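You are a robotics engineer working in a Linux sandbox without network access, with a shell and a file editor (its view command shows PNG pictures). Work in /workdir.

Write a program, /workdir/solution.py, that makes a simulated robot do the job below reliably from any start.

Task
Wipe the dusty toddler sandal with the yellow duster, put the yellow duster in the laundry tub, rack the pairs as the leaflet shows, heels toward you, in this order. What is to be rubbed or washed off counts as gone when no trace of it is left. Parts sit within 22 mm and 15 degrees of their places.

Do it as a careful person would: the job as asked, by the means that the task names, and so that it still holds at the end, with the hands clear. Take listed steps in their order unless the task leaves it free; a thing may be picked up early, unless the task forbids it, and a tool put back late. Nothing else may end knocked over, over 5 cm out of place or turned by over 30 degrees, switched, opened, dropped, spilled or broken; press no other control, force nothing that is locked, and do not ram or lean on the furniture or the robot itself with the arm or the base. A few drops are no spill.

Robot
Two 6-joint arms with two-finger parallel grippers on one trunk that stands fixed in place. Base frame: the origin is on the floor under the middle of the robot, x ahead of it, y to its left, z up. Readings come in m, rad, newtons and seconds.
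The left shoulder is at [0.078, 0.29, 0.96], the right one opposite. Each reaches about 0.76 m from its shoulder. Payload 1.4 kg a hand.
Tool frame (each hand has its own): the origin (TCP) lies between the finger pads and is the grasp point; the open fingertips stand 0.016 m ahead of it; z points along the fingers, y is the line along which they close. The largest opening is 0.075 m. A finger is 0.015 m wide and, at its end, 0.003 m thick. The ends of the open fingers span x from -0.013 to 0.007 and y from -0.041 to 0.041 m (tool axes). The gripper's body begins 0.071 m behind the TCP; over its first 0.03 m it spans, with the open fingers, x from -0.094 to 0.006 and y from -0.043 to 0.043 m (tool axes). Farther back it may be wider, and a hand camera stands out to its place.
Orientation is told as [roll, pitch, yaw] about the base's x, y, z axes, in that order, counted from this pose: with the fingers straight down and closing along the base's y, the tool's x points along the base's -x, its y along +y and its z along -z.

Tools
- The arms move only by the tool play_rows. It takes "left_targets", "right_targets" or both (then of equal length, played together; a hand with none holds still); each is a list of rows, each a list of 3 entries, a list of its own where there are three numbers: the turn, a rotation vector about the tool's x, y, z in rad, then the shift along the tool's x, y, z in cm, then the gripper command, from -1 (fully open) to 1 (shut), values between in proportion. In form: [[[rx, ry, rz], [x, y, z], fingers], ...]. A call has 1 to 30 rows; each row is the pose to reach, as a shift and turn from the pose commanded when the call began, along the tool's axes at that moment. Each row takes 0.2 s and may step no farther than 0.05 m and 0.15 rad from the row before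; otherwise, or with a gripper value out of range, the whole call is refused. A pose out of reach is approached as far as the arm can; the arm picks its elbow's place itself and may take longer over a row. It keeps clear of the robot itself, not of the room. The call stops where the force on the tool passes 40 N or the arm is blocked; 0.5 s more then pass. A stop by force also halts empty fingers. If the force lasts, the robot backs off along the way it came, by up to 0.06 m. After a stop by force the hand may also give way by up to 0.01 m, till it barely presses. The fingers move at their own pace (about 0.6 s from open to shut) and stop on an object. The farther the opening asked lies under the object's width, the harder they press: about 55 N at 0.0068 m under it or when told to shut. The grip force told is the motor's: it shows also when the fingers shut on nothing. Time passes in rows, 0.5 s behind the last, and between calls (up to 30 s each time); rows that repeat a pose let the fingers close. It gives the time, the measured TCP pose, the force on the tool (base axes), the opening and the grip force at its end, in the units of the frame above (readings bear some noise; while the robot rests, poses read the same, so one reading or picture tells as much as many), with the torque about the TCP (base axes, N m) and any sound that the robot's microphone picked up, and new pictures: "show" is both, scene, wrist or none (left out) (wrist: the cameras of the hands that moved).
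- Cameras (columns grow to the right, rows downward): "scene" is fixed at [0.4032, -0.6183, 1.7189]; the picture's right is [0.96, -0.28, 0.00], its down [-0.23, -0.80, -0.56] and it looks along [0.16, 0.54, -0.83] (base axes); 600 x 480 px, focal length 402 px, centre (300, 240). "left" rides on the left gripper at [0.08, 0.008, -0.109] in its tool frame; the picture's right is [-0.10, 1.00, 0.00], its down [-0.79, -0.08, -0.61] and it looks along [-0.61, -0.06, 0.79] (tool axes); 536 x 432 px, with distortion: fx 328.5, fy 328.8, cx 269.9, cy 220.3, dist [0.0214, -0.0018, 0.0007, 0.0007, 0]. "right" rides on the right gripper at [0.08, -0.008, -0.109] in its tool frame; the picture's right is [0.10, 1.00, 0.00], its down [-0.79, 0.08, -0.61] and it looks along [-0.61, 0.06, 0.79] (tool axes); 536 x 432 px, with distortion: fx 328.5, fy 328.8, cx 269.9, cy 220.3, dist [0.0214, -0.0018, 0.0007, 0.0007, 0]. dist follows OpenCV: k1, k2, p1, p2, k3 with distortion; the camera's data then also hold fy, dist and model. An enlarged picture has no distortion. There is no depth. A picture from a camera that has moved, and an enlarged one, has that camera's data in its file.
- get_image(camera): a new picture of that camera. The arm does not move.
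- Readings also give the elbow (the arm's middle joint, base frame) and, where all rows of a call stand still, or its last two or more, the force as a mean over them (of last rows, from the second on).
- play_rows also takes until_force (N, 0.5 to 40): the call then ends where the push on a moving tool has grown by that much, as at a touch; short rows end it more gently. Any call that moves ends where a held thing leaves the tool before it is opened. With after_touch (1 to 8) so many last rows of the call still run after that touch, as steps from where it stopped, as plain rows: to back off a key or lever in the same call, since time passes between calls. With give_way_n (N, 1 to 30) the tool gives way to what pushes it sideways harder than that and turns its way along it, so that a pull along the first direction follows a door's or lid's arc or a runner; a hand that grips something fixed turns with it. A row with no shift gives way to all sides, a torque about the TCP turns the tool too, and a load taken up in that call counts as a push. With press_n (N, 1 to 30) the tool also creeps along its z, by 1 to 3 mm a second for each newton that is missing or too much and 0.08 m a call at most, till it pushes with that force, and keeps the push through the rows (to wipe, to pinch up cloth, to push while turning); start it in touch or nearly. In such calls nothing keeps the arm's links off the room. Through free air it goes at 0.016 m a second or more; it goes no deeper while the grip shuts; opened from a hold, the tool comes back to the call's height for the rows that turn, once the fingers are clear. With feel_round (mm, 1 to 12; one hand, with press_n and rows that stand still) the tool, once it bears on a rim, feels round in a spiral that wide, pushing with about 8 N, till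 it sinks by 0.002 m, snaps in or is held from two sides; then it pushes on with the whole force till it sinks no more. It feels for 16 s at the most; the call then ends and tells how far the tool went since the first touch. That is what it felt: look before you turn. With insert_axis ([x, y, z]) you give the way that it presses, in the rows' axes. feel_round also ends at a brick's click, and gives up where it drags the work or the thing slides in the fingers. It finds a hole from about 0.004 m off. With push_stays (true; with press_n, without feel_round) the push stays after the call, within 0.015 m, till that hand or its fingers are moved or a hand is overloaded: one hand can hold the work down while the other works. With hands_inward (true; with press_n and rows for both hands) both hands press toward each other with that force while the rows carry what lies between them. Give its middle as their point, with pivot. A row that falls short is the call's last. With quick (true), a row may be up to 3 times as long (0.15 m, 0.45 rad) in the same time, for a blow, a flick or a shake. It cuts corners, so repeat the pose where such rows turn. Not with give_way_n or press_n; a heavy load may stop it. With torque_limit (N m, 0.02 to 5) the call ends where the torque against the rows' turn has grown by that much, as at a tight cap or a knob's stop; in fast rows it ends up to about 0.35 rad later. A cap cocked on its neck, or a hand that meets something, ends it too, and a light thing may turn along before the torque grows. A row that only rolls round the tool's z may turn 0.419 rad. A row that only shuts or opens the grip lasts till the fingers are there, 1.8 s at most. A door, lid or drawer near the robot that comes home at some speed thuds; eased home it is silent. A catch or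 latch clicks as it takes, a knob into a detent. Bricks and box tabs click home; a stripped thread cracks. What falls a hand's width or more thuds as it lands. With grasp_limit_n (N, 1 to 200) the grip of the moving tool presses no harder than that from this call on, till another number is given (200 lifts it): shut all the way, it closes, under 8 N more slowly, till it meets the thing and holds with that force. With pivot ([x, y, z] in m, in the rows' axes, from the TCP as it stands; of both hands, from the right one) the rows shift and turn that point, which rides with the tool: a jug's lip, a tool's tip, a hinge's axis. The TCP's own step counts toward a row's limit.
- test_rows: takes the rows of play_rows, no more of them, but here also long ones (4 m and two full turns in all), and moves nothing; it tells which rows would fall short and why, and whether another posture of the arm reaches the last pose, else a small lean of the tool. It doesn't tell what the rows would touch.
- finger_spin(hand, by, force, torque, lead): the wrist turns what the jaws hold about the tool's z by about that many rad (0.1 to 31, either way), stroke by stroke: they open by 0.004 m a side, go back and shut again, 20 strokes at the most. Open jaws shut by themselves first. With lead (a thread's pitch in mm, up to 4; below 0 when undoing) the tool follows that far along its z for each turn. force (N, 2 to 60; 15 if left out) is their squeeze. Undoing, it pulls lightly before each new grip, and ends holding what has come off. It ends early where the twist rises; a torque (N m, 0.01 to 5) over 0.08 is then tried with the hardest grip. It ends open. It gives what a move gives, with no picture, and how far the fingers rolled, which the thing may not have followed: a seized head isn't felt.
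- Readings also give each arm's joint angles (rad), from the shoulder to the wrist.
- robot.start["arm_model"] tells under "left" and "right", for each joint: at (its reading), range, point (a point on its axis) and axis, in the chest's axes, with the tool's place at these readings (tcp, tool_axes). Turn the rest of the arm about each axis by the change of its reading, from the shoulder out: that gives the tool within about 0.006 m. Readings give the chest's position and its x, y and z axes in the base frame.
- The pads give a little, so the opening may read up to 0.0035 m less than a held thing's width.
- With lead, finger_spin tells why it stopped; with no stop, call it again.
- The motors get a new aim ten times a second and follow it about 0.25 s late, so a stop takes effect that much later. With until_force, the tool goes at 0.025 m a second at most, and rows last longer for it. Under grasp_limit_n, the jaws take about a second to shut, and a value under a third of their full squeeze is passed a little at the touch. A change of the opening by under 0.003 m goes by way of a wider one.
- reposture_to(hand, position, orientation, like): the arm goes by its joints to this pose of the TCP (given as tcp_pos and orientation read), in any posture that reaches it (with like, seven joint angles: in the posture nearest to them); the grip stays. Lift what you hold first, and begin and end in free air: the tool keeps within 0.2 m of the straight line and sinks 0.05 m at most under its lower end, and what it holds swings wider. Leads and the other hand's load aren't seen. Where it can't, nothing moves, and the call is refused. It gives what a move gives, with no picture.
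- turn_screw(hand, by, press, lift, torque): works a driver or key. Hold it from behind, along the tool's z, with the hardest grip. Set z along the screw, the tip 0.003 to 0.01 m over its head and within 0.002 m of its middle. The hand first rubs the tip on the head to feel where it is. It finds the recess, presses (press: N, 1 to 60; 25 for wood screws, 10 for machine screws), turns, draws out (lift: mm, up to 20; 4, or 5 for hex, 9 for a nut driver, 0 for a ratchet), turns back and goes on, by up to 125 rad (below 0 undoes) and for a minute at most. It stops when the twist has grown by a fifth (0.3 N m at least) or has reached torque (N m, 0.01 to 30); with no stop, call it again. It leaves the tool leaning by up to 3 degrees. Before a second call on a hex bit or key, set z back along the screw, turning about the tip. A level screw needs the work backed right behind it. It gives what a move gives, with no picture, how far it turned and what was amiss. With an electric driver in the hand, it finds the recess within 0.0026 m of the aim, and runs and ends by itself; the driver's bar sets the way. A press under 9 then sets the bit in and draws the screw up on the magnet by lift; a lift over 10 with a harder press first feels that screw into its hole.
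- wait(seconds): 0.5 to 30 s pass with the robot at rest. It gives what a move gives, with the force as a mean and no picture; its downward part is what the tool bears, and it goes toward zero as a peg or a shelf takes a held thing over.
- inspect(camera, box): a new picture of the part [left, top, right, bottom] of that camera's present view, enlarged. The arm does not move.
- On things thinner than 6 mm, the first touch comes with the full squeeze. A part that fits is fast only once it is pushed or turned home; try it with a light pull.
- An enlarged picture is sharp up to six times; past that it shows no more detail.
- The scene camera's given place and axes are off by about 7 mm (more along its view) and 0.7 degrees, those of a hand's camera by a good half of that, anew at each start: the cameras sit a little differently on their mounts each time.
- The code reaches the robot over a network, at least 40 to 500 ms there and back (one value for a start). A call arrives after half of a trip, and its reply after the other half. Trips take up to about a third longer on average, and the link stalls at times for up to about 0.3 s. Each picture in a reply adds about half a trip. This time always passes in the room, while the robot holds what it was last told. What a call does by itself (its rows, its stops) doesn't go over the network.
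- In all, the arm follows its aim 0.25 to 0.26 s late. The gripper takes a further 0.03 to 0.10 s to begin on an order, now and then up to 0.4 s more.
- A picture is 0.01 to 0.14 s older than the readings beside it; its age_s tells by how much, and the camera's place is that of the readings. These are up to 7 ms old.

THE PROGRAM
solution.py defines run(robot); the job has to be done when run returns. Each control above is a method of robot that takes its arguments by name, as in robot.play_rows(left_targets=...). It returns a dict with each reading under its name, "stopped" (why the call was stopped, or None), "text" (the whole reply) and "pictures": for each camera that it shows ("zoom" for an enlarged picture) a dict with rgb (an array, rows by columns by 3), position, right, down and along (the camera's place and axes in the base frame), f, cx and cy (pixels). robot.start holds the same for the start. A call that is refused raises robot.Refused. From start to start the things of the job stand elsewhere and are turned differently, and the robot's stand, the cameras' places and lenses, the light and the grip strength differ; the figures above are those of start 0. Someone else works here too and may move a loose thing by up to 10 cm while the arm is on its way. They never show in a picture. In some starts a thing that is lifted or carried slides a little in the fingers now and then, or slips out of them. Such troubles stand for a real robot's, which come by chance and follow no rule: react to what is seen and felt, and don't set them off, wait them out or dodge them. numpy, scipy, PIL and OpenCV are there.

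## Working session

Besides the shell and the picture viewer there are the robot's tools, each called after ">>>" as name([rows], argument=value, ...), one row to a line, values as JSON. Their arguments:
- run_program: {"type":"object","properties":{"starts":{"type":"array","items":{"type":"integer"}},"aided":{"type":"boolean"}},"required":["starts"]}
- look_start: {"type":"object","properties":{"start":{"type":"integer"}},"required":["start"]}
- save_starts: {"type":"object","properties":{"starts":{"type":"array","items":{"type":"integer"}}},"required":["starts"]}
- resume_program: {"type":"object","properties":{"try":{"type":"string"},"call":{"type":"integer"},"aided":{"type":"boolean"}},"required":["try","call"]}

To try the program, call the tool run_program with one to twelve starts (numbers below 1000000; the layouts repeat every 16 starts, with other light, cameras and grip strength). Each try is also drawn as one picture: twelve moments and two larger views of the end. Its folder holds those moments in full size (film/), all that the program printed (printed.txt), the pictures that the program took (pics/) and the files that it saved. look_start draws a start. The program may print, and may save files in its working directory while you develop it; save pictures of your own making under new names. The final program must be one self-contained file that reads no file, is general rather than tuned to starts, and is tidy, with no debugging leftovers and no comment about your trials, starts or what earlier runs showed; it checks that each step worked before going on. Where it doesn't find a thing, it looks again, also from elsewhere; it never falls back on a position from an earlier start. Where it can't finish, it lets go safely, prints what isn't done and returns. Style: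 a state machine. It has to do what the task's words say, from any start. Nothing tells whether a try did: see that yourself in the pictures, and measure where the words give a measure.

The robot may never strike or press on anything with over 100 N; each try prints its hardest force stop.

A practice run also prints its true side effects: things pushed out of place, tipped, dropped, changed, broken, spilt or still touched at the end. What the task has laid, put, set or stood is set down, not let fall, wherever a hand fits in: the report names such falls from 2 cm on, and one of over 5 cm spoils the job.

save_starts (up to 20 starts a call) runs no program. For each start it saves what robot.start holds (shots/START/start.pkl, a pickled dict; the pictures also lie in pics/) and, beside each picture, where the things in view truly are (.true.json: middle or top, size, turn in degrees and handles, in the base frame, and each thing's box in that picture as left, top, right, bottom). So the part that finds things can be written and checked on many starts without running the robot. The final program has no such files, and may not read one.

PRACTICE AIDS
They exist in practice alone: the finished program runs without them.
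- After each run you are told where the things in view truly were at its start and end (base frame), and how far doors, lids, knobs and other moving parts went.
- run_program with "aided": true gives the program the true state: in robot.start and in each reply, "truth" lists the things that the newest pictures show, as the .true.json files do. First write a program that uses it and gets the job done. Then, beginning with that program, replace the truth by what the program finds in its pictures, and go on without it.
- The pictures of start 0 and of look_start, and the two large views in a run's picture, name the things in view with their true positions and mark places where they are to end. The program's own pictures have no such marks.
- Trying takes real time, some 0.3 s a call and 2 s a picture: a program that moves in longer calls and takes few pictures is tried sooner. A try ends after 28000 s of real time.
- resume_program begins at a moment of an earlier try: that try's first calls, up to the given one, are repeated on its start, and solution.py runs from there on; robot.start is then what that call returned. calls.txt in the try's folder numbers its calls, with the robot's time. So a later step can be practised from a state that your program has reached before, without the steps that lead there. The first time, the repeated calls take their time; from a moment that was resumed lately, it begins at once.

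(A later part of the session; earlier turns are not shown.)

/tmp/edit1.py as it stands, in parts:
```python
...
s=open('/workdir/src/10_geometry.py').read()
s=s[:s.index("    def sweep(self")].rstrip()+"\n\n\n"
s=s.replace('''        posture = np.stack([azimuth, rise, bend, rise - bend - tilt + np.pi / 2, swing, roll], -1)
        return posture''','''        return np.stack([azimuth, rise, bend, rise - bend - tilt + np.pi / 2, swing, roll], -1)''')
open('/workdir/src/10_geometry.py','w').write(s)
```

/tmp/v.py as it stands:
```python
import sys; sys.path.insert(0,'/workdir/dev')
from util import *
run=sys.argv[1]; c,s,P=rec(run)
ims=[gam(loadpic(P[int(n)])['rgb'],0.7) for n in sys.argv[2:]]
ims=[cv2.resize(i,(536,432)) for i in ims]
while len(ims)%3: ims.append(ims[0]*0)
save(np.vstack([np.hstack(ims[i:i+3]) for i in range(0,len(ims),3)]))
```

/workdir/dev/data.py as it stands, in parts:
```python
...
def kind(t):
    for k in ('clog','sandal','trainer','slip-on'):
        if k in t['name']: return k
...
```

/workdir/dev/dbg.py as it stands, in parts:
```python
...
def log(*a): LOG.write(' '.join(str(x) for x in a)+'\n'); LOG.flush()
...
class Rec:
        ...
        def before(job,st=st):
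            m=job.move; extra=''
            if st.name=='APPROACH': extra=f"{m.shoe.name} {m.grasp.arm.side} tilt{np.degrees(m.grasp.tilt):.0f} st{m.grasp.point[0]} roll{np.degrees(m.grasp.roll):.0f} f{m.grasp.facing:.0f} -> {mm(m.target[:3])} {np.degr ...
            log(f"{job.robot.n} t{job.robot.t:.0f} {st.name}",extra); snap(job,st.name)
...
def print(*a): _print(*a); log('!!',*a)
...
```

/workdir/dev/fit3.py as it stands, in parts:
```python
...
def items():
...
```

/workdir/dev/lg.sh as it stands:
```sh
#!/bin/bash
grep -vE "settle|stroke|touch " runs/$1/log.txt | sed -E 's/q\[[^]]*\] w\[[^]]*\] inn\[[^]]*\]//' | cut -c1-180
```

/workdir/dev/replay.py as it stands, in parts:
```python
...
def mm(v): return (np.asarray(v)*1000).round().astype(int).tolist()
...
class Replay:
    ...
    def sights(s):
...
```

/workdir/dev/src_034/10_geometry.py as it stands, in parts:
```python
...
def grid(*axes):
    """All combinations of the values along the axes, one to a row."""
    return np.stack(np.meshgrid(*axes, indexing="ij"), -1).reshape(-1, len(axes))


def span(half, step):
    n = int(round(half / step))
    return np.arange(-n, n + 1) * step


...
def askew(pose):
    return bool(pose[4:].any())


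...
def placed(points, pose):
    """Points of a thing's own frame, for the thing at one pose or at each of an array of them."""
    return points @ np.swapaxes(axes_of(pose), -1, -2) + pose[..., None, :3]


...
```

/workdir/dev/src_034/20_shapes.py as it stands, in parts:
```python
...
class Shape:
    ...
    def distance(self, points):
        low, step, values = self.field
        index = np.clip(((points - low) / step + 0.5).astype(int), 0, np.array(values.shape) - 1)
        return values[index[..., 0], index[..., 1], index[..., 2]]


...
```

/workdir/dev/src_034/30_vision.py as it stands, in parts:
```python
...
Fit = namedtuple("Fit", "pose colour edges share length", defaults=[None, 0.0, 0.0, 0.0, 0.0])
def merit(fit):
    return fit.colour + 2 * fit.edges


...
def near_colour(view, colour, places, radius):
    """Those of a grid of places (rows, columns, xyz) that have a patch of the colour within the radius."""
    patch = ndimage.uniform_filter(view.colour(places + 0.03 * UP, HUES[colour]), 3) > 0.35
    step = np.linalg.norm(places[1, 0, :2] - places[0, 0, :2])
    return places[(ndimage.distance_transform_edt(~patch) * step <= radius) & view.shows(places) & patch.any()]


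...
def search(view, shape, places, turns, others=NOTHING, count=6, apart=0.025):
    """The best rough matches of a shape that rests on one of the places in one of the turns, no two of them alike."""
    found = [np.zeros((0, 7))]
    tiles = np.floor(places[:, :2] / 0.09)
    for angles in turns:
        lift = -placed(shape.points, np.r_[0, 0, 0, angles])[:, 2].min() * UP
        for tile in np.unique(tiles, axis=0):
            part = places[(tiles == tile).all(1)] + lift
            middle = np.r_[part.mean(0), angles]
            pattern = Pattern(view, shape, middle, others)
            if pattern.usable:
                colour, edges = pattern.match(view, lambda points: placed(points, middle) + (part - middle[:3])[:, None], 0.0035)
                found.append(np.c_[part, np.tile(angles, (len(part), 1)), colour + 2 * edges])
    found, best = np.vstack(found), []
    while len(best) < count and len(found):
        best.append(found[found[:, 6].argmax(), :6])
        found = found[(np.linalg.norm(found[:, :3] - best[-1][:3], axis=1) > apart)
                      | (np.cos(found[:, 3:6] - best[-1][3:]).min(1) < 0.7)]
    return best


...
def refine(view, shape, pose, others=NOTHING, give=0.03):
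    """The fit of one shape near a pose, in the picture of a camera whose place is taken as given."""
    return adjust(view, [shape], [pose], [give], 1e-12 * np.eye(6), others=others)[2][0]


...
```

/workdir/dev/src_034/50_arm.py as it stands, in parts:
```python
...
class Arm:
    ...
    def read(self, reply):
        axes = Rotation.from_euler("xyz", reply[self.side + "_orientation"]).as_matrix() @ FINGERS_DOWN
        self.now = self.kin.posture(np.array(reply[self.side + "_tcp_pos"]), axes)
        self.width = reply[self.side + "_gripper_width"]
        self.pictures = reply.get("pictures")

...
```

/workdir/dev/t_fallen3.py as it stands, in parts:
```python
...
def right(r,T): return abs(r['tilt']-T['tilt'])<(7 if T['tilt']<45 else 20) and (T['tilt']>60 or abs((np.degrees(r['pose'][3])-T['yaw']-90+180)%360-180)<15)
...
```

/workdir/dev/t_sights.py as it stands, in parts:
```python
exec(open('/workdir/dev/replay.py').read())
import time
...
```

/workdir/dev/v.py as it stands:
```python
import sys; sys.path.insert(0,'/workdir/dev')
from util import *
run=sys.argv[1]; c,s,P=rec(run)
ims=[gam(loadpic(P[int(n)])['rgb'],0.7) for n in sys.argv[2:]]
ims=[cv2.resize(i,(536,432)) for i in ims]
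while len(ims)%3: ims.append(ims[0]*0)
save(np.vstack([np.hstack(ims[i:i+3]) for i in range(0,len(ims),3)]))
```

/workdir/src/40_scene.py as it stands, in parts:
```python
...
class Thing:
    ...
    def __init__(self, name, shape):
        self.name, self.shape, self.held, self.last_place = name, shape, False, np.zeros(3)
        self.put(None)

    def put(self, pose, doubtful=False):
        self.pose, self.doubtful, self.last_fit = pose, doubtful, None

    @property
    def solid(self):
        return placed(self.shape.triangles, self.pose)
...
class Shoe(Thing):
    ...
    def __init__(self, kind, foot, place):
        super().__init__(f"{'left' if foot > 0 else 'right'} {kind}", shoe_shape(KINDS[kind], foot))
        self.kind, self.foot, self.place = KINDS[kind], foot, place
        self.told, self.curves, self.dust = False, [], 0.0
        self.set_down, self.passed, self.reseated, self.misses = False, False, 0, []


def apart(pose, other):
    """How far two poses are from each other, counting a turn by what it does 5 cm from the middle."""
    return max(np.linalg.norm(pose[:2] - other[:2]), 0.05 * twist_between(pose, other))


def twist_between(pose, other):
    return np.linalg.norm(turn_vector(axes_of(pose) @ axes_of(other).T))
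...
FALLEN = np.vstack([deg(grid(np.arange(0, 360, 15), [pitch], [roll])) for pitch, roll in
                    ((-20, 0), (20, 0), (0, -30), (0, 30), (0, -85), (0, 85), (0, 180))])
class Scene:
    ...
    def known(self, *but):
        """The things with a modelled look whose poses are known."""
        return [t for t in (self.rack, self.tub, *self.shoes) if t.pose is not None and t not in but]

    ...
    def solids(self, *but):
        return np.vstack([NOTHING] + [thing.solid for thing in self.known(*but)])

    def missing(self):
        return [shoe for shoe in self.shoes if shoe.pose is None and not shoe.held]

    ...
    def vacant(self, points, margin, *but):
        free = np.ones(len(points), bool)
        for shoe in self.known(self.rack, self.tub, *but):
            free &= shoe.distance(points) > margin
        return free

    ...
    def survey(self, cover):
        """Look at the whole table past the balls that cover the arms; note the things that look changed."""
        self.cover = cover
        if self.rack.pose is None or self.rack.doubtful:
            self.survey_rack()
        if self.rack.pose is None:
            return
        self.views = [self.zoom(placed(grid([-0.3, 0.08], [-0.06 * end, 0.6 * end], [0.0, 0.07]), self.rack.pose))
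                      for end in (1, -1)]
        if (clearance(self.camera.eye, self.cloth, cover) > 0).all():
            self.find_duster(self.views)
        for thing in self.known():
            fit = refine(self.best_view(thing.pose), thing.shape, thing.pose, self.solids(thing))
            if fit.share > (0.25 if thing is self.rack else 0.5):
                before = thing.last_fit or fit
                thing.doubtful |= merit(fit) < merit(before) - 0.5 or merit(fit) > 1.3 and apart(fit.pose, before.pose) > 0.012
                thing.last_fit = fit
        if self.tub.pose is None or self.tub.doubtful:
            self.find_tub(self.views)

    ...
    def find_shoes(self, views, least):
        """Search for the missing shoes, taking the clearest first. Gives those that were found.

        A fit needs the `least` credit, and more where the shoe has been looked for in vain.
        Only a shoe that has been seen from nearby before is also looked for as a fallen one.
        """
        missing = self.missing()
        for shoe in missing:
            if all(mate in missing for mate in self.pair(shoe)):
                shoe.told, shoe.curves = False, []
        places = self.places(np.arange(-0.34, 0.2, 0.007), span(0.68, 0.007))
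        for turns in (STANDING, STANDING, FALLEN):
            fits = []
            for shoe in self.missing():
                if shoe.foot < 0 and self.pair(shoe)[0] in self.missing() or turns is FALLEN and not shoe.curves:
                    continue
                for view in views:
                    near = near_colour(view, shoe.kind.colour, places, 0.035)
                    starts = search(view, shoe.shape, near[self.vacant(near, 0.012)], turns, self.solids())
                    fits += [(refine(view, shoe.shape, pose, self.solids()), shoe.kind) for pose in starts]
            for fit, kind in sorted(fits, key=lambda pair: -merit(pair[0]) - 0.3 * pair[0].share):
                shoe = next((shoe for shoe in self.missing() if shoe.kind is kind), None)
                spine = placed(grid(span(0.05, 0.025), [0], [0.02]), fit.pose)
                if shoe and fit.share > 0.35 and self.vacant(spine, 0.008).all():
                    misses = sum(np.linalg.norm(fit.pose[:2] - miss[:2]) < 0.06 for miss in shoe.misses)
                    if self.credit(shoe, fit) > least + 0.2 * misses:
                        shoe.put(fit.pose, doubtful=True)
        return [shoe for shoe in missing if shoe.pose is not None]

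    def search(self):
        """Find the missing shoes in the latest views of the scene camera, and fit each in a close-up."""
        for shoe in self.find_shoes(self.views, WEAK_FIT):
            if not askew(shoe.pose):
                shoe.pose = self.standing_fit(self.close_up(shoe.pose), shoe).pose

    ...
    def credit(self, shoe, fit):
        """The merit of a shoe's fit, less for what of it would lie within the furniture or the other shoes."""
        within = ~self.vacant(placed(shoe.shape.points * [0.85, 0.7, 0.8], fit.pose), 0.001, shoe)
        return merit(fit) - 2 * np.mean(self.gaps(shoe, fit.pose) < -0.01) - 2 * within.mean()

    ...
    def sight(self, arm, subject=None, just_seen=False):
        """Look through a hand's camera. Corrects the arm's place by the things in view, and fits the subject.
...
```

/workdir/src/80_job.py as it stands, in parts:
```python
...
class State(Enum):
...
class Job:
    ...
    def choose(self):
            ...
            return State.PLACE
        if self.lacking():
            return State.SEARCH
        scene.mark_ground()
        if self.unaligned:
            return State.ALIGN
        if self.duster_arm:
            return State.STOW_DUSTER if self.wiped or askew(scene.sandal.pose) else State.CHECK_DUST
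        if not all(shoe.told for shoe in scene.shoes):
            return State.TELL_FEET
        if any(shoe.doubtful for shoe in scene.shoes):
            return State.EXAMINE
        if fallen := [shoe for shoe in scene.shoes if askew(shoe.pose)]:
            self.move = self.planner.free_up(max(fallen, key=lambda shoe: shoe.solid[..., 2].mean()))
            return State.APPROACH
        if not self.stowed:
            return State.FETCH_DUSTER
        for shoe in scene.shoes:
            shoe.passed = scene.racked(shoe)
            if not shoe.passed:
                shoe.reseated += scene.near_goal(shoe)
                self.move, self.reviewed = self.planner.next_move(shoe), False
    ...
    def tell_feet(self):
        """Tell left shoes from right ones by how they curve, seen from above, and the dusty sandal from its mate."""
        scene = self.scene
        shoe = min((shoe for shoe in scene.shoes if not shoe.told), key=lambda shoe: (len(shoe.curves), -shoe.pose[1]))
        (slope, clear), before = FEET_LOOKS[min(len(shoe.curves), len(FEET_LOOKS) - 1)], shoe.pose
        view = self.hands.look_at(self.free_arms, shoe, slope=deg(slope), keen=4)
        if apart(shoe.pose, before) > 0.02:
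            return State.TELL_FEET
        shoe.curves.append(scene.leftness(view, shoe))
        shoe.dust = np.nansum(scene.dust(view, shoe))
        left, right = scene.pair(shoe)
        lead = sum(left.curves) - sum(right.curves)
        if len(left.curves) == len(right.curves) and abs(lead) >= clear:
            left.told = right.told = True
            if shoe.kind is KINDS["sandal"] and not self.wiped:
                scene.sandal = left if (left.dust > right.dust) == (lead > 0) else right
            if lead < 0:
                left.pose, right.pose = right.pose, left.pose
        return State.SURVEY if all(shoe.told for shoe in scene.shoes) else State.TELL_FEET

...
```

```bash
cd /workdir; dev/lg.sh 038_start79 | grep -E "slip-on|!!|TOLD" | head -50
```

```text
   candidate left slip-on [530, 28, 740] [-4.  0.  0.] true[530, 18, 740] -7 tilt0 d[0, 10] 3
   candidate right slip-on [534, -317, 740] [193.   0.   0.] true[533, -326, 740] -172 tilt0 d[1, 9] 5
   found left slip-on true[530, 18, 740] -7 tilt0 d[-1, 14] 2
   found right slip-on true[533, -326, 740] -172 tilt0 d[0, 10] 3
     left slip-on moved[1, -1] -0  true[530, 18, 740] -7 tilt0 d[0, 12] 2
     leftness left slip-on y0.03 -9.5 side-0 el98 
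     right slip-on moved[-1, 0] -1  true[533, -326, 740] -172 tilt0 d[-1, 11] 2
     leftness right slip-on y-0.32 8.0 side-3 el99 
   TOLD [np.True_, np.True_, np.True_, np.True_] None
!! PLACE: test drop left clog
!! PLACE: test drop left sandal
!! PLACE: test drop right trainer
275 t428 APPROACH left slip-on right tilt9 st-0.04 roll0 f3 -> [552, -178, 740] 300 cost2.34
     left slip-on moved[0, 0] -1  true[533, -326, 740] -172 tilt0 d[-2, 10] 1
     left slip-on moved[1, 0] 0  true[533, -326, 740] -172 tilt0 d[-1, 10] 1
   grip#283 right left slip-on w0.0435 at[572, -308, 770]
   DROP 285 left slip-on [552, -235, 798]
!! PLACE: test drop left slip-on
   candidate left slip-on [521, -44, 740] [345.   0.   0.] true[521, -58, 740] -19 tilt0 d[0, 14] 4
   found left slip-on true[521, -58, 740] -19 tilt0 d[-1, 13] 3
     left slip-on moved[1, 0] -2  true[521, -58, 740] -19 tilt0 d[0, 13] 1
294 t464 APPROACH left slip-on right tilt39 st-0.04 roll0 f0 -> [713, -123, 780] 0 cost2.22
     left slip-on moved[1, 0] 0  true[521, -58, 740] -19 tilt0 d[1, 13] 1
     left slip-on moved[-1, 1] -0  true[521, -58, 740] -19 tilt0 d[0, 14] 1
   grip#302 right left slip-on w0.0432 at[483, -32, 771]
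     left slip-on moved[4, 1] -1  true[717, -134, 780] -2 tilt0 d[1, 12] 1
319 t496 APPROACH right slip-on right tilt39 st-0.04 roll0 f0 -> [713, -193, 780] 0 cost1.14
     right slip-on moved[46, 35] -83 [  2. -89.] true[717, -134, 780] -2 tilt0 d[-141, 200] -86
!! APPROACH: the right slip-on is not where it was
   candidate right slip-on [529, -275, 740] [238.   0.   0.] true[533, -287, 740] -120 tilt0 d[-4, 12] -2
   found right slip-on true[533, -287, 740] -120 tilt0 d[-3, 12] -3
     right slip-on moved[3, -1] 3  true[533, -287, 740] -120 tilt0 d[0, 11] -0
329 t527 APPROACH right slip-on right tilt3 st-0.04 roll0 f3 -> [552, -198, 740] 300 cost2.28
     right slip-on moved[-1, -1] -0  true[533, -287, 740] -120 tilt0 d[-1, 10] -0
     right slip-on moved[3, -2] 3  true[533, -287, 740] -120 tilt0 d[2, 8] 2
   grip#338 right right slip-on w0.0439 at[556, -245, 771]
     right slip-on moved[0, 0] -3  true[551, -211, 740] -63 tilt0 d[1, 13] -0
354 t566 APPROACH right slip-on right tilt39 st-0.04 roll0 f0 -> [713, -193, 780] 0 cost1.14
     right slip-on moved[0, 0] -0  true[551, -211, 740] -63 tilt0 d[1, 13] -1
     right slip-on moved[0, 1] 0  true[551, -211, 740] -63 tilt0 d[1, 13] -1
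   grip#362 right right slip-on w0.0429 at[534, -162, 771]
     right slip-on moved[2, 1] -1  true[715, -204, 780] 0 tilt0 d[0, 12] -0
     right slip-on moved[-1, 1] 0  true[715, -204, 780] 0 tilt0 d[-1, 13] -0
     left slip-on moved[0, 1] 0  true[717, -134, 780] -2 tilt0 d[1, 13] 1
!! Done.
```

```bash
cd /workdir; dev/lg.sh 038_start67 | tail -62
```

```text
401 t701 SURVEY 
403 t701 CHOOSE 
403 t701 APPROACH left slip-on right tilt45 st-0.04 roll0 f0 -> [707, -127, 780] 0 cost1.16
   sight#405 right  ttu:2.2/0.6 lsl:2.4/1.0
     left slip-on moved[0, 0] 0  true[572, -348, 740] -1 tilt0 d[-6, 9] 1
405 t705 PICK 
   sight#407 right  rra:2.0/0.4 ttu:2.3/0.9 rtr:1.9/0.2 lsl:2.2/0.9
     left slip-on moved[-2, -1] 0  true[572, -348, 740] -1 tilt0 d[-8, 8] 1
   grip#412 right left slip-on w0.0434 at[523, -339, 770]
412 t715 PLACE 
   release#426 right w0.0434 at[670, -127, 812] moved[0, 0, 0]
427 t735 EXAMINE 
   sight#429 right  rra:2.5/0.4 ttu:2.3/0.3 rsa:0.0/0.0 ltr:2.0/0.8 rtr:2.1/1.0 lsl:1.9/1.0
     left slip-on moved[5, -4] -0  true[719, -139, 780] 0 tilt0 d[-7, 8] 0
429 t737 SURVEY 
431 t737 CHOOSE 
431 t737 APPROACH right slip-on right tilt39 st-0.05 roll0 f0 -> [708, -197, 780] 0 cost1.37
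   sight#433 right  rra:2.0/0.2 ttu:0.0/0.0 lcl:1.6/0.4 rcl:2.1/0.4 rsa:1.9/1.0 ltr:2.0/1.0 rtr:1.9/0.8 rsl:2.0/1.0
     right slip-on moved[0, 0] -0  true[517, 28, 740] -10 tilt0 d[-6, 7] 0
433 t744 PICK 
   sight#435 right  rra:1.9/0.2 ttu:1.9/0.2 lcl:0.0/0.0 rcl:1.9/0.7 lsa:0.0/0.0 rsa:2.0/0.6 ltr:2.1/1.0 rtr:2.0/0.9 rsl:2.0/1.0
     right slip-on moved[0, 0] -0  true[517, 28, 740] -10 tilt0 d[-6, 8] 0
   grip#441 right right slip-on w0.0435 at[461, 43, 769]
441 t756 PLACE 
   DROP 443 right slip-on [642, -171, 905]
!! PLACE: test drop right slip-on
444 t763 RECOVER 
445 t767 SURVEY 
   TILT [('toddler slip-on', 87, [651, -93, 803])]
447 t767 CHOOSE 
447 t767 SEARCH 
   found right slip-on None
447 t767 LOOK_AROUND 
   sight#449 right  rra:2.0/0.5 ttu:2.3/0.6 rsa:0.0/0.0 ltr:2.0/0.7 rtr:1.2/0.6 lsl:1.8/1.0
   sight#451 right  rra:1.9/0.4 ttu:2.3/0.2 lsa:1.6/0.3 rsa:1.9/0.7 ltr:2.0/0.8 rtr:1.9/1.0 lsl:1.4/1.0
   sight#453 right  rra:2.2/0.5 ttu:2.4/0.8 rtr:1.2/0.3 lsl:1.8/0.9
   sight#455 right  rra:1.1/0.1 ltr:1.6/0.3 rtr:1.8/0.7 lsl:1.2/0.8
   sight#457 right  ttu:2.3/0.1
   sight#459 right  rra:1.9/0.3 lcl:1.9/0.5 rcl:2.1/1.0 lsa:2.0/1.0 rsa:2.2/1.0 ltr:2.2/0.7 rtr:2.2/0.3 lsl:0.0/0.0
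   sight#461 right  rra:2.0/0.3 ttu:2.4/1.0
   sight#463 right  rra:1.7/0.3 rcl:2.3/0.2 lsa:2.0/1.0 rsa:2.0/1.0 ltr:2.2/0.5 lsl:0.6/0.6
   sight#465 right  ttu:2.3/0.6
   sight#468 left  rra:2.2/0.3 lcl:2.3/0.8 rcl:2.1/1.0 lsa:1.9/0.9 rsa:1.9/1.0 ltr:2.0/0.2
   sight#470 left  rra:2.1/0.1 lcl:2.4/0.5 rcl:2.3/0.5 lsa:2.0/0.3 ltr:0.0/0.0
   sight#472 left  rra:2.0/0.3 lcl:2.0/0.9 rcl:1.5/0.8 lsa:1.3/0.1
   sight#474 left  rra:1.8/0.2 lsa:2.3/0.3
   sight#477 right  rra:2.0/0.5 ttu:2.3/0.6 rsa:0.0/0.0 ltr:2.0/0.6 rtr:1.2/0.7 lsl:1.8/1.0
   sight#479 right  rra:1.8/0.3 ttu:2.3/0.2 lsa:1.6/0.2 rsa:1.9/0.7 ltr:2.0/0.8 rtr:1.9/1.0 lsl:1.4/1.0
   sight#481 right  rra:2.2/0.5 ttu:2.4/0.8 rtr:1.1/0.3 lsl:1.9/0.9
   sight#483 right  rra:1.1/0.1 ltr:1.6/0.3 rtr:1.8/0.8 lsl:1.2/0.8
   sight#485 right  rra:2.2/0.2 ttu:0.0/0.0
   sight#487 right  rra:2.0/0.3 lcl:1.9/0.5 rcl:2.1/1.0 lsa:1.9/1.0 rsa:2.2/1.0 ltr:2.2/0.7 rtr:2.2/0.3 lsl:0.0/0.0
   sight#489 right  rra:2.0/0.3 ttu:2.4/1.0
   sight#491 right  rra:1.7/0.3 rcl:2.4/0.2 lsa:2.0/1.0 rsa:2.0/1.0 ltr:2.2/0.6 lsl:0.6/0.6
   sight#493 right  ttu:2.3/0.6
   sight#496 left  rra:2.3/0.3 lcl:2.2/0.9 rcl:2.2/1.0 lsa:1.9/0.9 rsa:2.0/1.0 ltr:2.1/0.2
   sight#498 left  rra:2.1/0.1 lcl:2.4/0.5 rcl:2.3/0.5 lsa:2.0/0.3 ltr:0.0/0.0
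   sight#500 left  rra:2.1/0.3 lcl:2.0/0.9 rcl:1.4/0.8 lsa:1.2/0.1
   sight#502 left  rra:1.8/0.2 lsa:2.3/0.3
!! not to be found: right slip-on
!! Not done: the right slip-on is not at its place
end calls 502 sim 1041 real 1156 cpu 345 rss 389
```

```bash
cd /workdir; python3 dev/v.py runs/038_start67 446 447 449 451 455 463; grep -n "doubt" runs/038_start79/log.txt | head
```

```text
(no output)
```

View /workdir/dev/a.png

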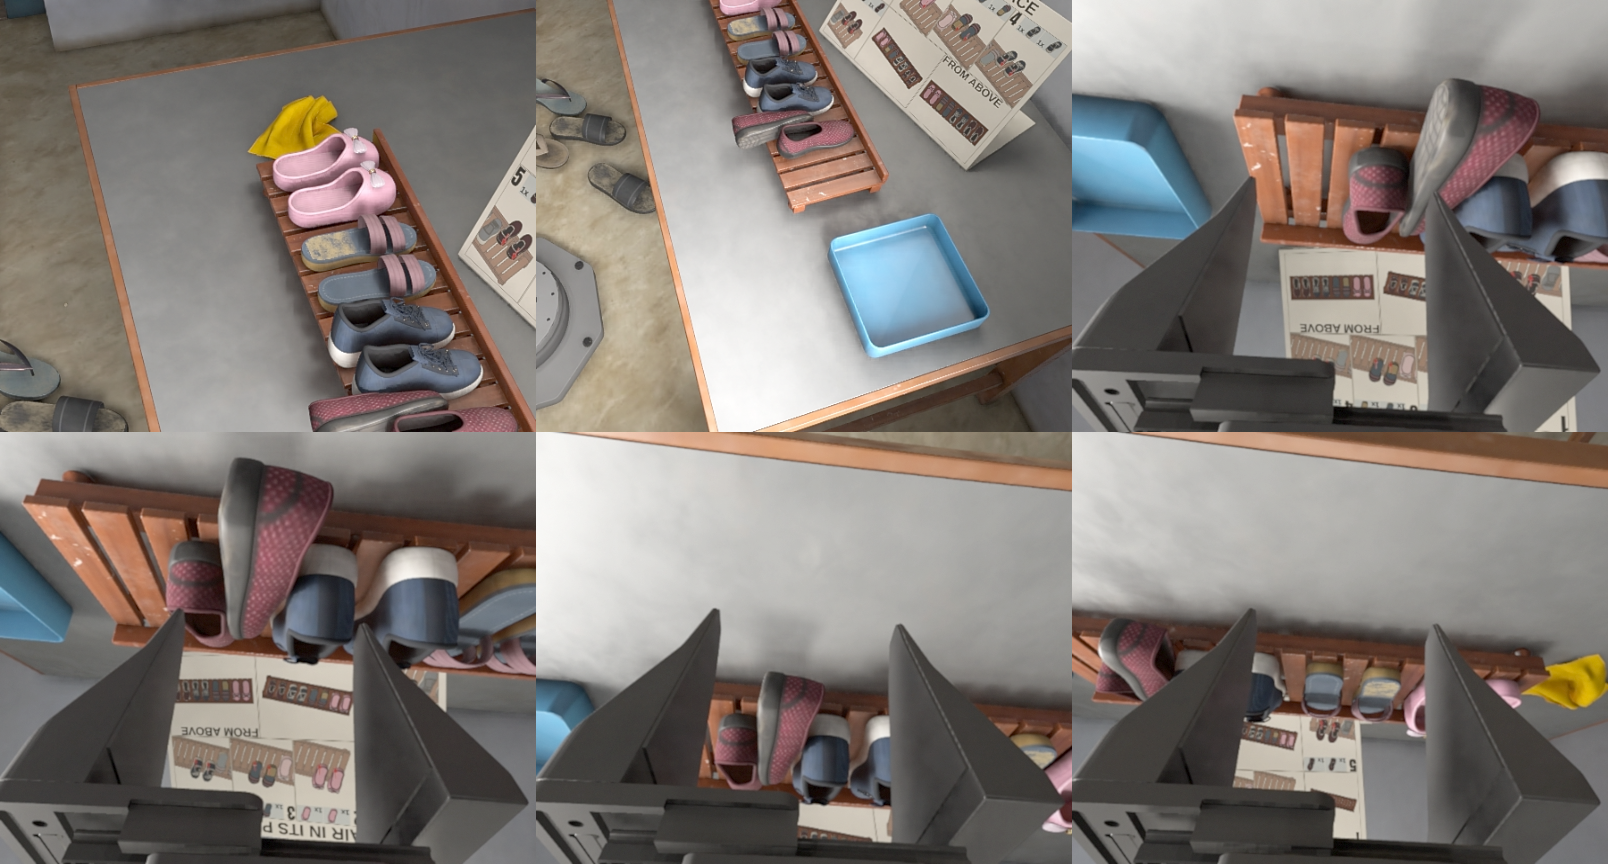

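```bash
cd /workdir; cat > dev/t_find.py <<'E'
exec(open('/workdir/dev/replay.py').read())
import time
rp=Replay('runs/038_start67'); sc=rp.scene
for n,st,arm,sub in rp.sights():
    if n not in (449,451,455): continue
    view=sc.sight(arm)[0]; shoe=sc.missing()[0]
    places = sc.places(np.arange(-0.34, 0.2, 0.007), span(0.68, 0.007))
    near = near_colour(view, shoe.kind.colour, places, 0.035)
    for margin in (0.012,0.0):
        t=time.time()
        for pose in search(view, shoe.shape, near[sc.vacant(near, margin)], FALLEN, sc.solids()):
            f=refine(view,shoe.shape,pose,sc.solids())
            spine = placed(grid(span(0.05, 0.025), [0], [0.02]), f.pose)
            print(n,margin,mm(f.pose[:3]),np.degrees(f.pose[3:]).round(),f'{merit(f):.2f} {sc.credit(shoe,f):.2f} {f.share:.2f}',mm(min(s.distance(spine).min() for s in sc.known(sc.rack,sc.tub))))
        print(time.time()-t)
E
OMP_NUM_THREADS=1 python3 dev/t_find.py; cat src/20_shapes.py | sed -n 1,75p
```

```text
449 0.012 [817, -88, 751] [300.   0. -30.] 0.00 -0.23 0.00 23
449 0.012 [815, 185, 752] [60.  0. 30.] 0.00 -0.21 0.00 28
449 0.012 [817, -123, 751] [300.   0. -30.] 0.00 -0.23 0.00 31
449 0.012 [810, -88, 764] [300.   0. -85.] 0.00 -0.21 0.00 28
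449 0.012 [817, -102, 764] [ 60.   0. -85.] 0.00 -1.01 0.00 14
449 0.012 [817, -172, 751] [ 90.   0. -30.] 0.02 -0.24 0.29 27
4.244212865829468
449 0.0 [801, 150, 757] [ 0. 20.  0.] 0.00 -0.22 0.00 0
449 0.0 [817, -88, 751] [300.   0. -30.] 0.00 -0.23 0.00 23
449 0.0 [815, 185, 752] [60.  0. 30.] 0.00 -0.21 0.00 28
449 0.0 [801, 157, 751] [ 90.   0. -30.] 0.00 -0.61 0.00 16
449 0.0 [817, -123, 751] [300.   0. -30.] 0.00 -0.23 0.00 31
449 0.0 [810, -88, 764] [300.   0. -85.] 0.00 -0.21 0.00 28
4.604952812194824
451 0.012 [801, 199, 757] [345.  20.   0.] 0.00 -0.14 0.00 10
451 0.012 [801, 206, 751] [285.   0. -30.] 0.00 -0.28 0.00 20
451 0.012 [801, 115, 751] [330.   0. -30.] 0.00 -0.68 0.00 12
451 0.012 [815, 185, 751] [285.   0. -30.] 0.00 -0.12 0.00 33
451 0.012 [817, -123, 752] [75.  0. 30.] 0.00 -0.13 0.00 39
451 0.012 [831, -85, 751] [ 45.   1. -26.] 0.68 0.41 0.19 16
7.478556871414185
451 0.0 [801, 199, 757] [345.  20.   0.] 0.00 -0.14 0.00 10
451 0.0 [815, 192, 751] [285.   0. -30.] 0.00 -0.12 0.00 33
451 0.0 [649, -111, 801] [  1.  -7. -87.] 1.84 1.74 1.00 16
451 0.0 [736, -89, 803] [252.  -2.  86.] 1.21 -0.08 0.39 0
451 0.0 [817, -123, 752] [75.  0. 30.] 0.00 -0.13 0.00 39
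451 0.0 [831, -85, 751] [ 45.   1. -26.] 0.68 0.41 0.19 16
8.604517698287964
455 0.012 [676, -102, 805] [144.   1. -77.] 1.16 0.24 0.60 0
455 0.012 [641, -98, 798] [166.  14.   5.] 1.19 1.04 0.70 8
455 0.012 [621, 160, 750] [90. -2. 30.] 0.97 0.49 0.44 16
455 0.012 [622, 160, 757] [267.   1. -28.] 0.51 0.04 0.39 8
455 0.012 [690, -86, 796] [166.  22.  -4.] 1.83 1.65 0.50 5
455 0.012 [629, -82, 763] [182. -19.  -3.] 0.98 0.44 0.98 10
4.486352205276489
455 0.0 [810, -158, 764] [ 15.   0. -85.] 0.00 -0.92 0.00 14
455 0.0 [652, -111, 804] [  0. -14. -84.] 1.72 1.64 0.90 16
455 0.0 [682, -151, 794] [169.   1.  30.] 1.40 0.60 0.51 0
455 0.0 [674, -89, 792] [177.   5.  29.] 1.30 0.85 0.59 5
455 0.0 [621, 160, 750] [90. -2. 30.] 0.97 0.49 0.44 16
455 0.0 [810, -102, 764] [ 15.   0. -85.] 0.00 -0.85 0.00 18
4.726193189620972
# ---------------------------------------------------------------- what the things look like

def covered(view, points, triangles, gap=0.004):
    """Which points lie behind one of the triangles, as the camera sees them."""
    at, depth = view.project(points)
    corners, far = view.project(np.swapaxes(triangles, 0, 1))
    low, high, nearest = corners.min(0).T, corners.max(0).T, far.min(0)
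    near = np.flatnonzero((high[0] > at[:, 0].min()) & (low[0] < at[:, 0].max()) & (high[1] > at[:, 1].min())
                          & (low[1] < at[:, 1].max()) & (nearest > 0.02))
    p, t = np.nonzero((at[:, :1] >= low[0, near]) & (at[:, :1] <= high[0, near]) & (at[:, 1:] >= low[1, near])
                      & (at[:, 1:] <= high[1, near]) & (nearest[near] < depth[:, None] - gap))
    arms = corners[:, near[t]] - at[p]
    b, c = arms[[1, 2, 0]], arms[[2, 0, 1]]
    share = b[..., 0] * c[..., 1] - b[..., 1] * c[..., 0]
    share /= share.sum(0) + 1e-9
    hit = (share.min(0) > -1e-4) & ((share * far[:, near[t]]).sum(0) < depth[p] - gap)
    return np.bincount(p[hit], minlength=len(points)) > 0


class Shape:
    """A surface of four-cornered faces. Each sheet is a grid of points with a colour for each band."""

    def __init__(self, sheets):
        points, faces, colours, count = [], [], [], 0
        for sheet, bands in sheets:
            index = count + np.arange(sheet[..., 0].size).reshape(sheet.shape[:2])
            faces.append(np.stack([index[:-1, :-1], index[:-1, 1:], index[1:, 1:], index[1:, :-1]], -1).reshape(-1, 4))
            colours += [band for band in bands for _ in range(sheet.shape[1] - 1)]
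            points.append(sheet.reshape(-1, 3))
            count += index.size
        self.points = np.vstack(points)
        self.radius = np.linalg.norm(self.points, axis=1).max()
        _, kept, same = np.unique(self.points.round(6) + 0.0, axis=0, return_index=True, return_inverse=True)
        self.faces = kept[same.ravel()][np.vstack(faces)]
        self.colours = np.array([HUES[colour] for colour in colours])
        corners = self.points[self.faces]
        self.middles = corners.mean(1)
        self.normals = np.cross(corners[:, 2] - corners[:, 0], corners[:, 3] - corners[:, 1]) / 2
        self.triangles = np.vstack([corners[:, :3], corners[:, [0, 2, 3]]])
        sides = {}
        for number, face in enumerate(self.faces):
            for pair in zip(face, np.roll(face, 1)):
                if pair[0] != pair[1]:
                    sides.setdefault(tuple(sorted(pair)), []).append(number)
        self.edges = np.array(list(sides))
        self.sides = np.array([(f[0], f[-1]) for f in sides.values()])
        unit = self.normals / (np.linalg.norm(self.normals, axis=1, keepdims=True) + 1e-12)
        first, second = self.sides.T
        self.sharp = ((first == second) | (self.colours[first] != self.colours[second])
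                      | ((unit[first] * unit[second]).sum(1) < 0.1)) & (self.colours[first] != HUES["table"])

    def marks(self, view, pose, others):
        """What shows of the shape at this pose: faces with their shares of the picture, and edges."""
        rays = unplaced(view.eye, pose) - self.middles
        facing = (rays * self.normals).sum(1) / np.linalg.norm(rays, axis=1) ** 3
        outline = facing[self.sides[:, 0]] * facing[self.sides[:, 1]] < 0
        edges = self.edges[self.sharp | outline]
        points = placed(np.vstack([self.middles, self.points[edges].mean(1)]), pose)
        free = view.shows(points)
        if not free.any():
            return np.zeros(0, int), np.zeros(0), edges[:0]
        shown = ~covered(view, points, placed(self.triangles, pose))
        free &= shown & ~covered(view, points, others)
        count = len(facing)
        area = np.abs(facing) / (np.abs(facing) * shown[:count]).sum()
        return np.flatnonzero(free[:count]), area[free[:count]], edges[free[count:]]

    @cached_property
    def field(self):
        """Distances from the shape, taken as solid down to its base: a grid's corner, its step, the values."""
        low, high = self.points.min(0) - 0.06, self.points.max(0) + 0.06
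        step = max(0.002, np.prod(high - low) ** (1 / 3) / 85)
        size = np.ceil((high - low) / step).astype(int)
        tops = np.full(size[:2], -1, np.float32)
        corners = self.points[self.faces]
```

```bash
cd /workdir; python3 - <<'E'
exec(open('dev/ed.py').read())
sub('30_vision.py','''                found.append(np.c_[part, np.tile(angles, (len(part), 1)), colour + 2 * edges])
''','''                edges *= min(1.0, 3 * pattern.areas.sum())
                found.append(np.c_[part, np.tile(angles, (len(part), 1)), colour + 2 * edges])
''')
sub('40_scene.py','near[self.vacant(near, 0.012)]','near[self.vacant(near, 0.0)]')
sub('40_scene.py','''        A fit needs the `least` credit, and more where the shoe has been looked for in vain.
        Only a shoe that has been seen from nearby before is also looked for as a fallen one.
        """
        missing = self.missing()
        for shoe in missing:
            if all(mate in missing for mate in self.pair(shoe)):
                shoe.told, shoe.curves = False, []
''','''        A fit needs the `least` credit, and more where the shoe has been looked for in vain.
        Only a shoe that has been seen from nearby before is also looked for as a fallen one.
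        If its mate may have moved too, the two have to be told apart anew.
        """
        missing = self.missing()
        for pair in map(self.pair, missing):
            if all(shoe in missing or shoe.doubtful and not shoe.passed for shoe in pair):
                for shoe in pair:
                    shoe.told, shoe.curves = False, []
''')
sub('40_scene.py','turns is FALLEN and not shoe.curves:','turns is FALLEN and not shoe.last_place.any():')
sub('40_scene.py','''        self.name, self.shape, self.held, self.last_place = name, shape, False, np.zeros(3)
        self.put(None)

    def put(self, pose, doubtful=False):
        self.pose, self.doubtful, self.last_fit = pose, doubtful, None
''','''        self.name, self.shape, self.held, self.last_place = name, shape, False, np.zeros(3)
        self.pose, self.doubtful, self.last_fit = None, False, None

    def put(self, pose, doubtful=False):
        if pose is None or self.pose is None or apart(pose, self.pose) > 0.02:
            self.last_fit = None
        self.pose, self.doubtful = pose, doubtful
''')
sub('40_scene.py','''                before = thing.last_fit or fit
                thing.doubtful |= merit(fit) < merit(before) - 0.5 or merit(fit) > 1.3 and apart(fit.pose, before.pose) > 0.012
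''','''                before = thing.last_fit or Fit(fit.pose, colour=1.5)
                thing.doubtful |= merit(fit) < merit(before) - 0.5 or merit(fit) > 1.3 and apart(fit.pose, before.pose) > 0.012
''')
sub('80_job.py','''        if not all(shoe.told for shoe in scene.shoes):
            return State.TELL_FEET
        if any(shoe.doubtful for shoe in scene.shoes):
            return State.EXAMINE
        if fallen := [shoe for shoe in scene.shoes if askew(shoe.pose)]:
''','''        fallen = [shoe for shoe in scene.shoes if askew(shoe.pose)]
        if not fallen and not all(shoe.told for shoe in scene.shoes):
            return State.TELL_FEET
        if any(shoe.doubtful for shoe in scene.shoes):
            return State.EXAMINE
        if fallen:
''')
sub('80_job.py','''        if apart(shoe.pose, before) > 0.02:
            return State.TELL_FEET
''','''        if apart(shoe.pose, before) > 0.02 or askew(shoe.pose):
            return State.CHOOSE
''')
sub('80_job.py','''                left.pose, right.pose = right.pose, left.pose
''','''                left.swap(right)
''')
sub('40_scene.py','''self.misses = False, False, 0, []
''','''self.misses = False, False, 0, []

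    def swap(self, mate):
        """Take each of the two for the other."""
        for name in ("pose", "doubtful", "last_fit", "last_place"):
            own, other = getattr(self, name), getattr(mate, name)
            setattr(self, name, other)
            setattr(mate, name, own)
''')
E
OMP_NUM_THREADS=1 python3 dev/t_find.py | grep " 0.0 "; dev/lg.sh 038_start79 | grep -nE "rsl:" | cut -c1-150 | head -20
```

```text
449 0.0 [703, -83, 795] [26.  2. 88.] 0.88 -0.51 0.41 0
449 0.0 [647, -77, 805] [344.  -1.  83.] 1.03 0.96 0.86 0
449 0.0 [803, -88, 764] [150.   0. -85.] -0.05 -0.68 0.13 17
449 0.0 [633, -65, 788] [197.  -3. -17.] 0.80 -0.17 0.79 0
449 0.0 [809, -74, 764] [75.  0. 85.] 0.00 -0.14 0.00 33
449 0.0 [810, -88, 752] [300.   0.  30.] 0.00 -0.66 0.00 12
451 0.0 [649, -111, 801] [  1.  -7. -87.] 1.84 1.74 1.00 16
451 0.0 [736, -89, 803] [252.  -2.  86.] 1.21 -0.08 0.39 0
451 0.0 [738, -90, 787] [287.  -1.  24.] 0.60 -0.81 0.47 0
451 0.0 [803, -172, 764] [  0.   0. -85.] 0.00 -0.88 0.00 14
451 0.0 [801, 115, 751] [300.   0. -30.] 0.00 -0.34 0.00 12
451 0.0 [808, 171, 752] [75.  0. 30.] 0.00 -0.22 0.00 30
455 0.0 [652, -111, 804] [  0. -14. -84.] 1.72 1.64 0.90 16
455 0.0 [682, -151, 794] [169.   1.  30.] 1.40 0.60 0.51 0
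455 0.0 [674, -89, 792] [177.   5.  29.] 1.30 0.85 0.59 5
455 0.0 [621, 160, 750] [90. -2. 30.] 0.97 0.49 0.44 16
455 0.0 [696, -159, 802] [180.   0.  78.] 1.47 0.15 0.23 0
455 0.0 [697, -103, 795] [163.  20.  -0.] 1.02 0.76 0.46 5
23:   sight#16 right  rra:2.7/0.4 ttu:0.0/0.0 lsa:2.0/0.9 ltr:2.2/0.7 lsl:1.7/0.6 rsl:2.3/0.1
24:   sight#18 right  rra:2.5/0.7 ttu:2.2/0.5 lsa:1.5/0.3 ltr:0.0/0.0 rsl:2.7/0.2
55:   sight#40 right  rsa:2.2/0.7 rsl:1.6/0.4 ltr:2.3/1.0
59:   sight#42 right  ttu:2.3/0.3 rsa:2.3/0.1 ltr:2.2/0.7 rsl:2.2/0.9
66:   sight#47 left  lsa:2.0/0.8 rtr:2.0/0.9 rsl:-0.9/0.3 lcl:2.4/1.0
69:   sight#49 left  rra:2.6/0.5 lsa:2.1/0.9 rtr:2.1/1.0 rsl:-0.5/0.1 lcl:2.2/1.0
83:   sight#62 left  rra:2.6/0.3 lsa:2.1/0.9 rtr:2.1/0.7 rsl:-0.9/0.2 lcl:2.5/1.0
88:   sight#66 left  rra:2.6/0.3 lsa:2.0/0.9 rtr:2.3/0.7 rsl:0.0/0.0 lcl:2.4/1.0
116:   sight#112 left  rra:2.6/0.3 rsl:-0.8/0.9 lsa:2.2/1.0
119:   sight#114 left  rra:2.4/0.6 lcl:2.0/0.4 rcl:1.9/0.2 rsl:-0.6/0.7 lsa:2.3/0.9
133:   sight#127 left  rra:2.6/0.5 lcl:2.1/0.2 rsl:-0.9/0.7 lsa:2.2/1.0
138:   sight#131 left  rra:2.6/0.4 lcl:2.2/0.2 rsl:-0.9/0.7 lsa:2.2/1.0
141:   sight#133 left  rra:2.5/0.5 lcl:1.9/0.6 rcl:0.0/0.0 rsl:-0.7/0.4 lsa:2.4/1.0
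152:   sight#157 left  rra:2.3/0.6 ttu:2.3/0.4 lsa:2.0/0.6 ltr:2.1/1.0 lsl:2.1/0.9 rsl:-0.1/0.6 rsa:2.3/1.0
155:   sight#159 left  rra:2.3/0.6 ttu:2.1/0.3 lsa:1.9/0.1 ltr:2.2/0.7 lsl:0.0/0.0 rsl:1.1/0.1 rsa:2.5/1.0
211:   sight#247 left  rra:2.3/0.2 lsa:2.2/0.7 rsa:2.3/0.7 rsl:-0.9/0.9 rtr:2.2/1.0
216:   sight#252 right  rra:2.2/0.4 lcl:1.6/0.2 rcl:2.0/1.0 lsa:2.0/1.0 rsa:1.9/0.9 rsl:-0.6/1.0 rtr:2.0/1.0
219:   sight#254 right  rra:1.9/0.3 lcl:2.0/0.7 rcl:1.9/0.8 lsa:2.0/0.9 rsa:1.9/1.0 ltr:1.8/0.9 rsl:-0.4/0.3 rtr:2.3/0.7
247:   sight#292 right  rra:2.5/0.2 lsa:1.9/0.4 rsa:2.5/0.1 ltr:1.8/0.1 rtr:2.2/0.8 rsl:-0.9/0.9 lsl:2.3/1.0
252:   sight#296 right  rra:2.6/0.2 lsa:2.0/0.3 rsa:2.4/0.2 rtr:2.2/0.8 rsl:-0.9/0.9 lsl:2.4/1.0
```

```bash
cd /workdir; python3 - <<'E'
import re,glob,collections
H=collections.Counter(); low=collections.defaultdict(list)
for f in sorted(glob.glob('runs/03[38]_*/log.txt')):
    for l in open(f):
        if 'sight#' in l:
            n=re.search(r'sight#(\d+)',l).group(1)
            for nm,m,s in re.findall(r'(\w\w\w):(-?[\d.]+)/([\d.]+)',l):
                m,s=float(m),float(s)
                if s>=0.5:
                    H[round(m*4)/4]+=1
                    if m<0.9: low[f[5:16]].append(f'{n}:{nm}{m}/{s}')
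print(sorted(H.items()))
for k,v in low.items(): print(k,' '.join(v[:9]),len(v))
E
```

```text
[(-1.0, 5), (-0.75, 2), (-0.5, 4), (-0.25, 2), (0.0, 3), (0.25, 2), (0.5, 6), (0.75, 3), (1.0, 6), (1.25, 11), (1.5, 62), (1.75, 289), (2.0, 1779), (2.25, 1376), (2.5, 857), (2.75, 17)]
033_start59 203:lcl-0.3/1.0 207:lcl0.4/0.8 2
033_start60 16:rtr-0.4/0.8 36:rtr-0.5/0.7 39:rtr-0.1/1.0 3
033_start63 203:lsa0.6/1.0 1
038_start65 430:lsl0.7/0.9 1
038_start67 35:rsa0.2/0.9 47:lsa0.1/0.9 49:lsa0.3/0.9 463:lsl0.6/0.6 491:lsl0.6/0.6 5
038_start73 299:ltr0.5/0.7 1
038_start77 21:rcl0.7/1.0 1
038_start78 370:ltr0.8/0.7 370:rtr-0.2/0.6 2
038_start79 112:rsl-0.8/0.9 114:rsl-0.6/0.7 127:rsl-0.9/0.7 131:rsl-0.9/0.7 157:rsl-0.1/0.6 247:rsl-0.9/0.9 252:rsl-0.6/1.0 292:rsl-0.9/0.9 296:rsl-0.9/0.9 11
```

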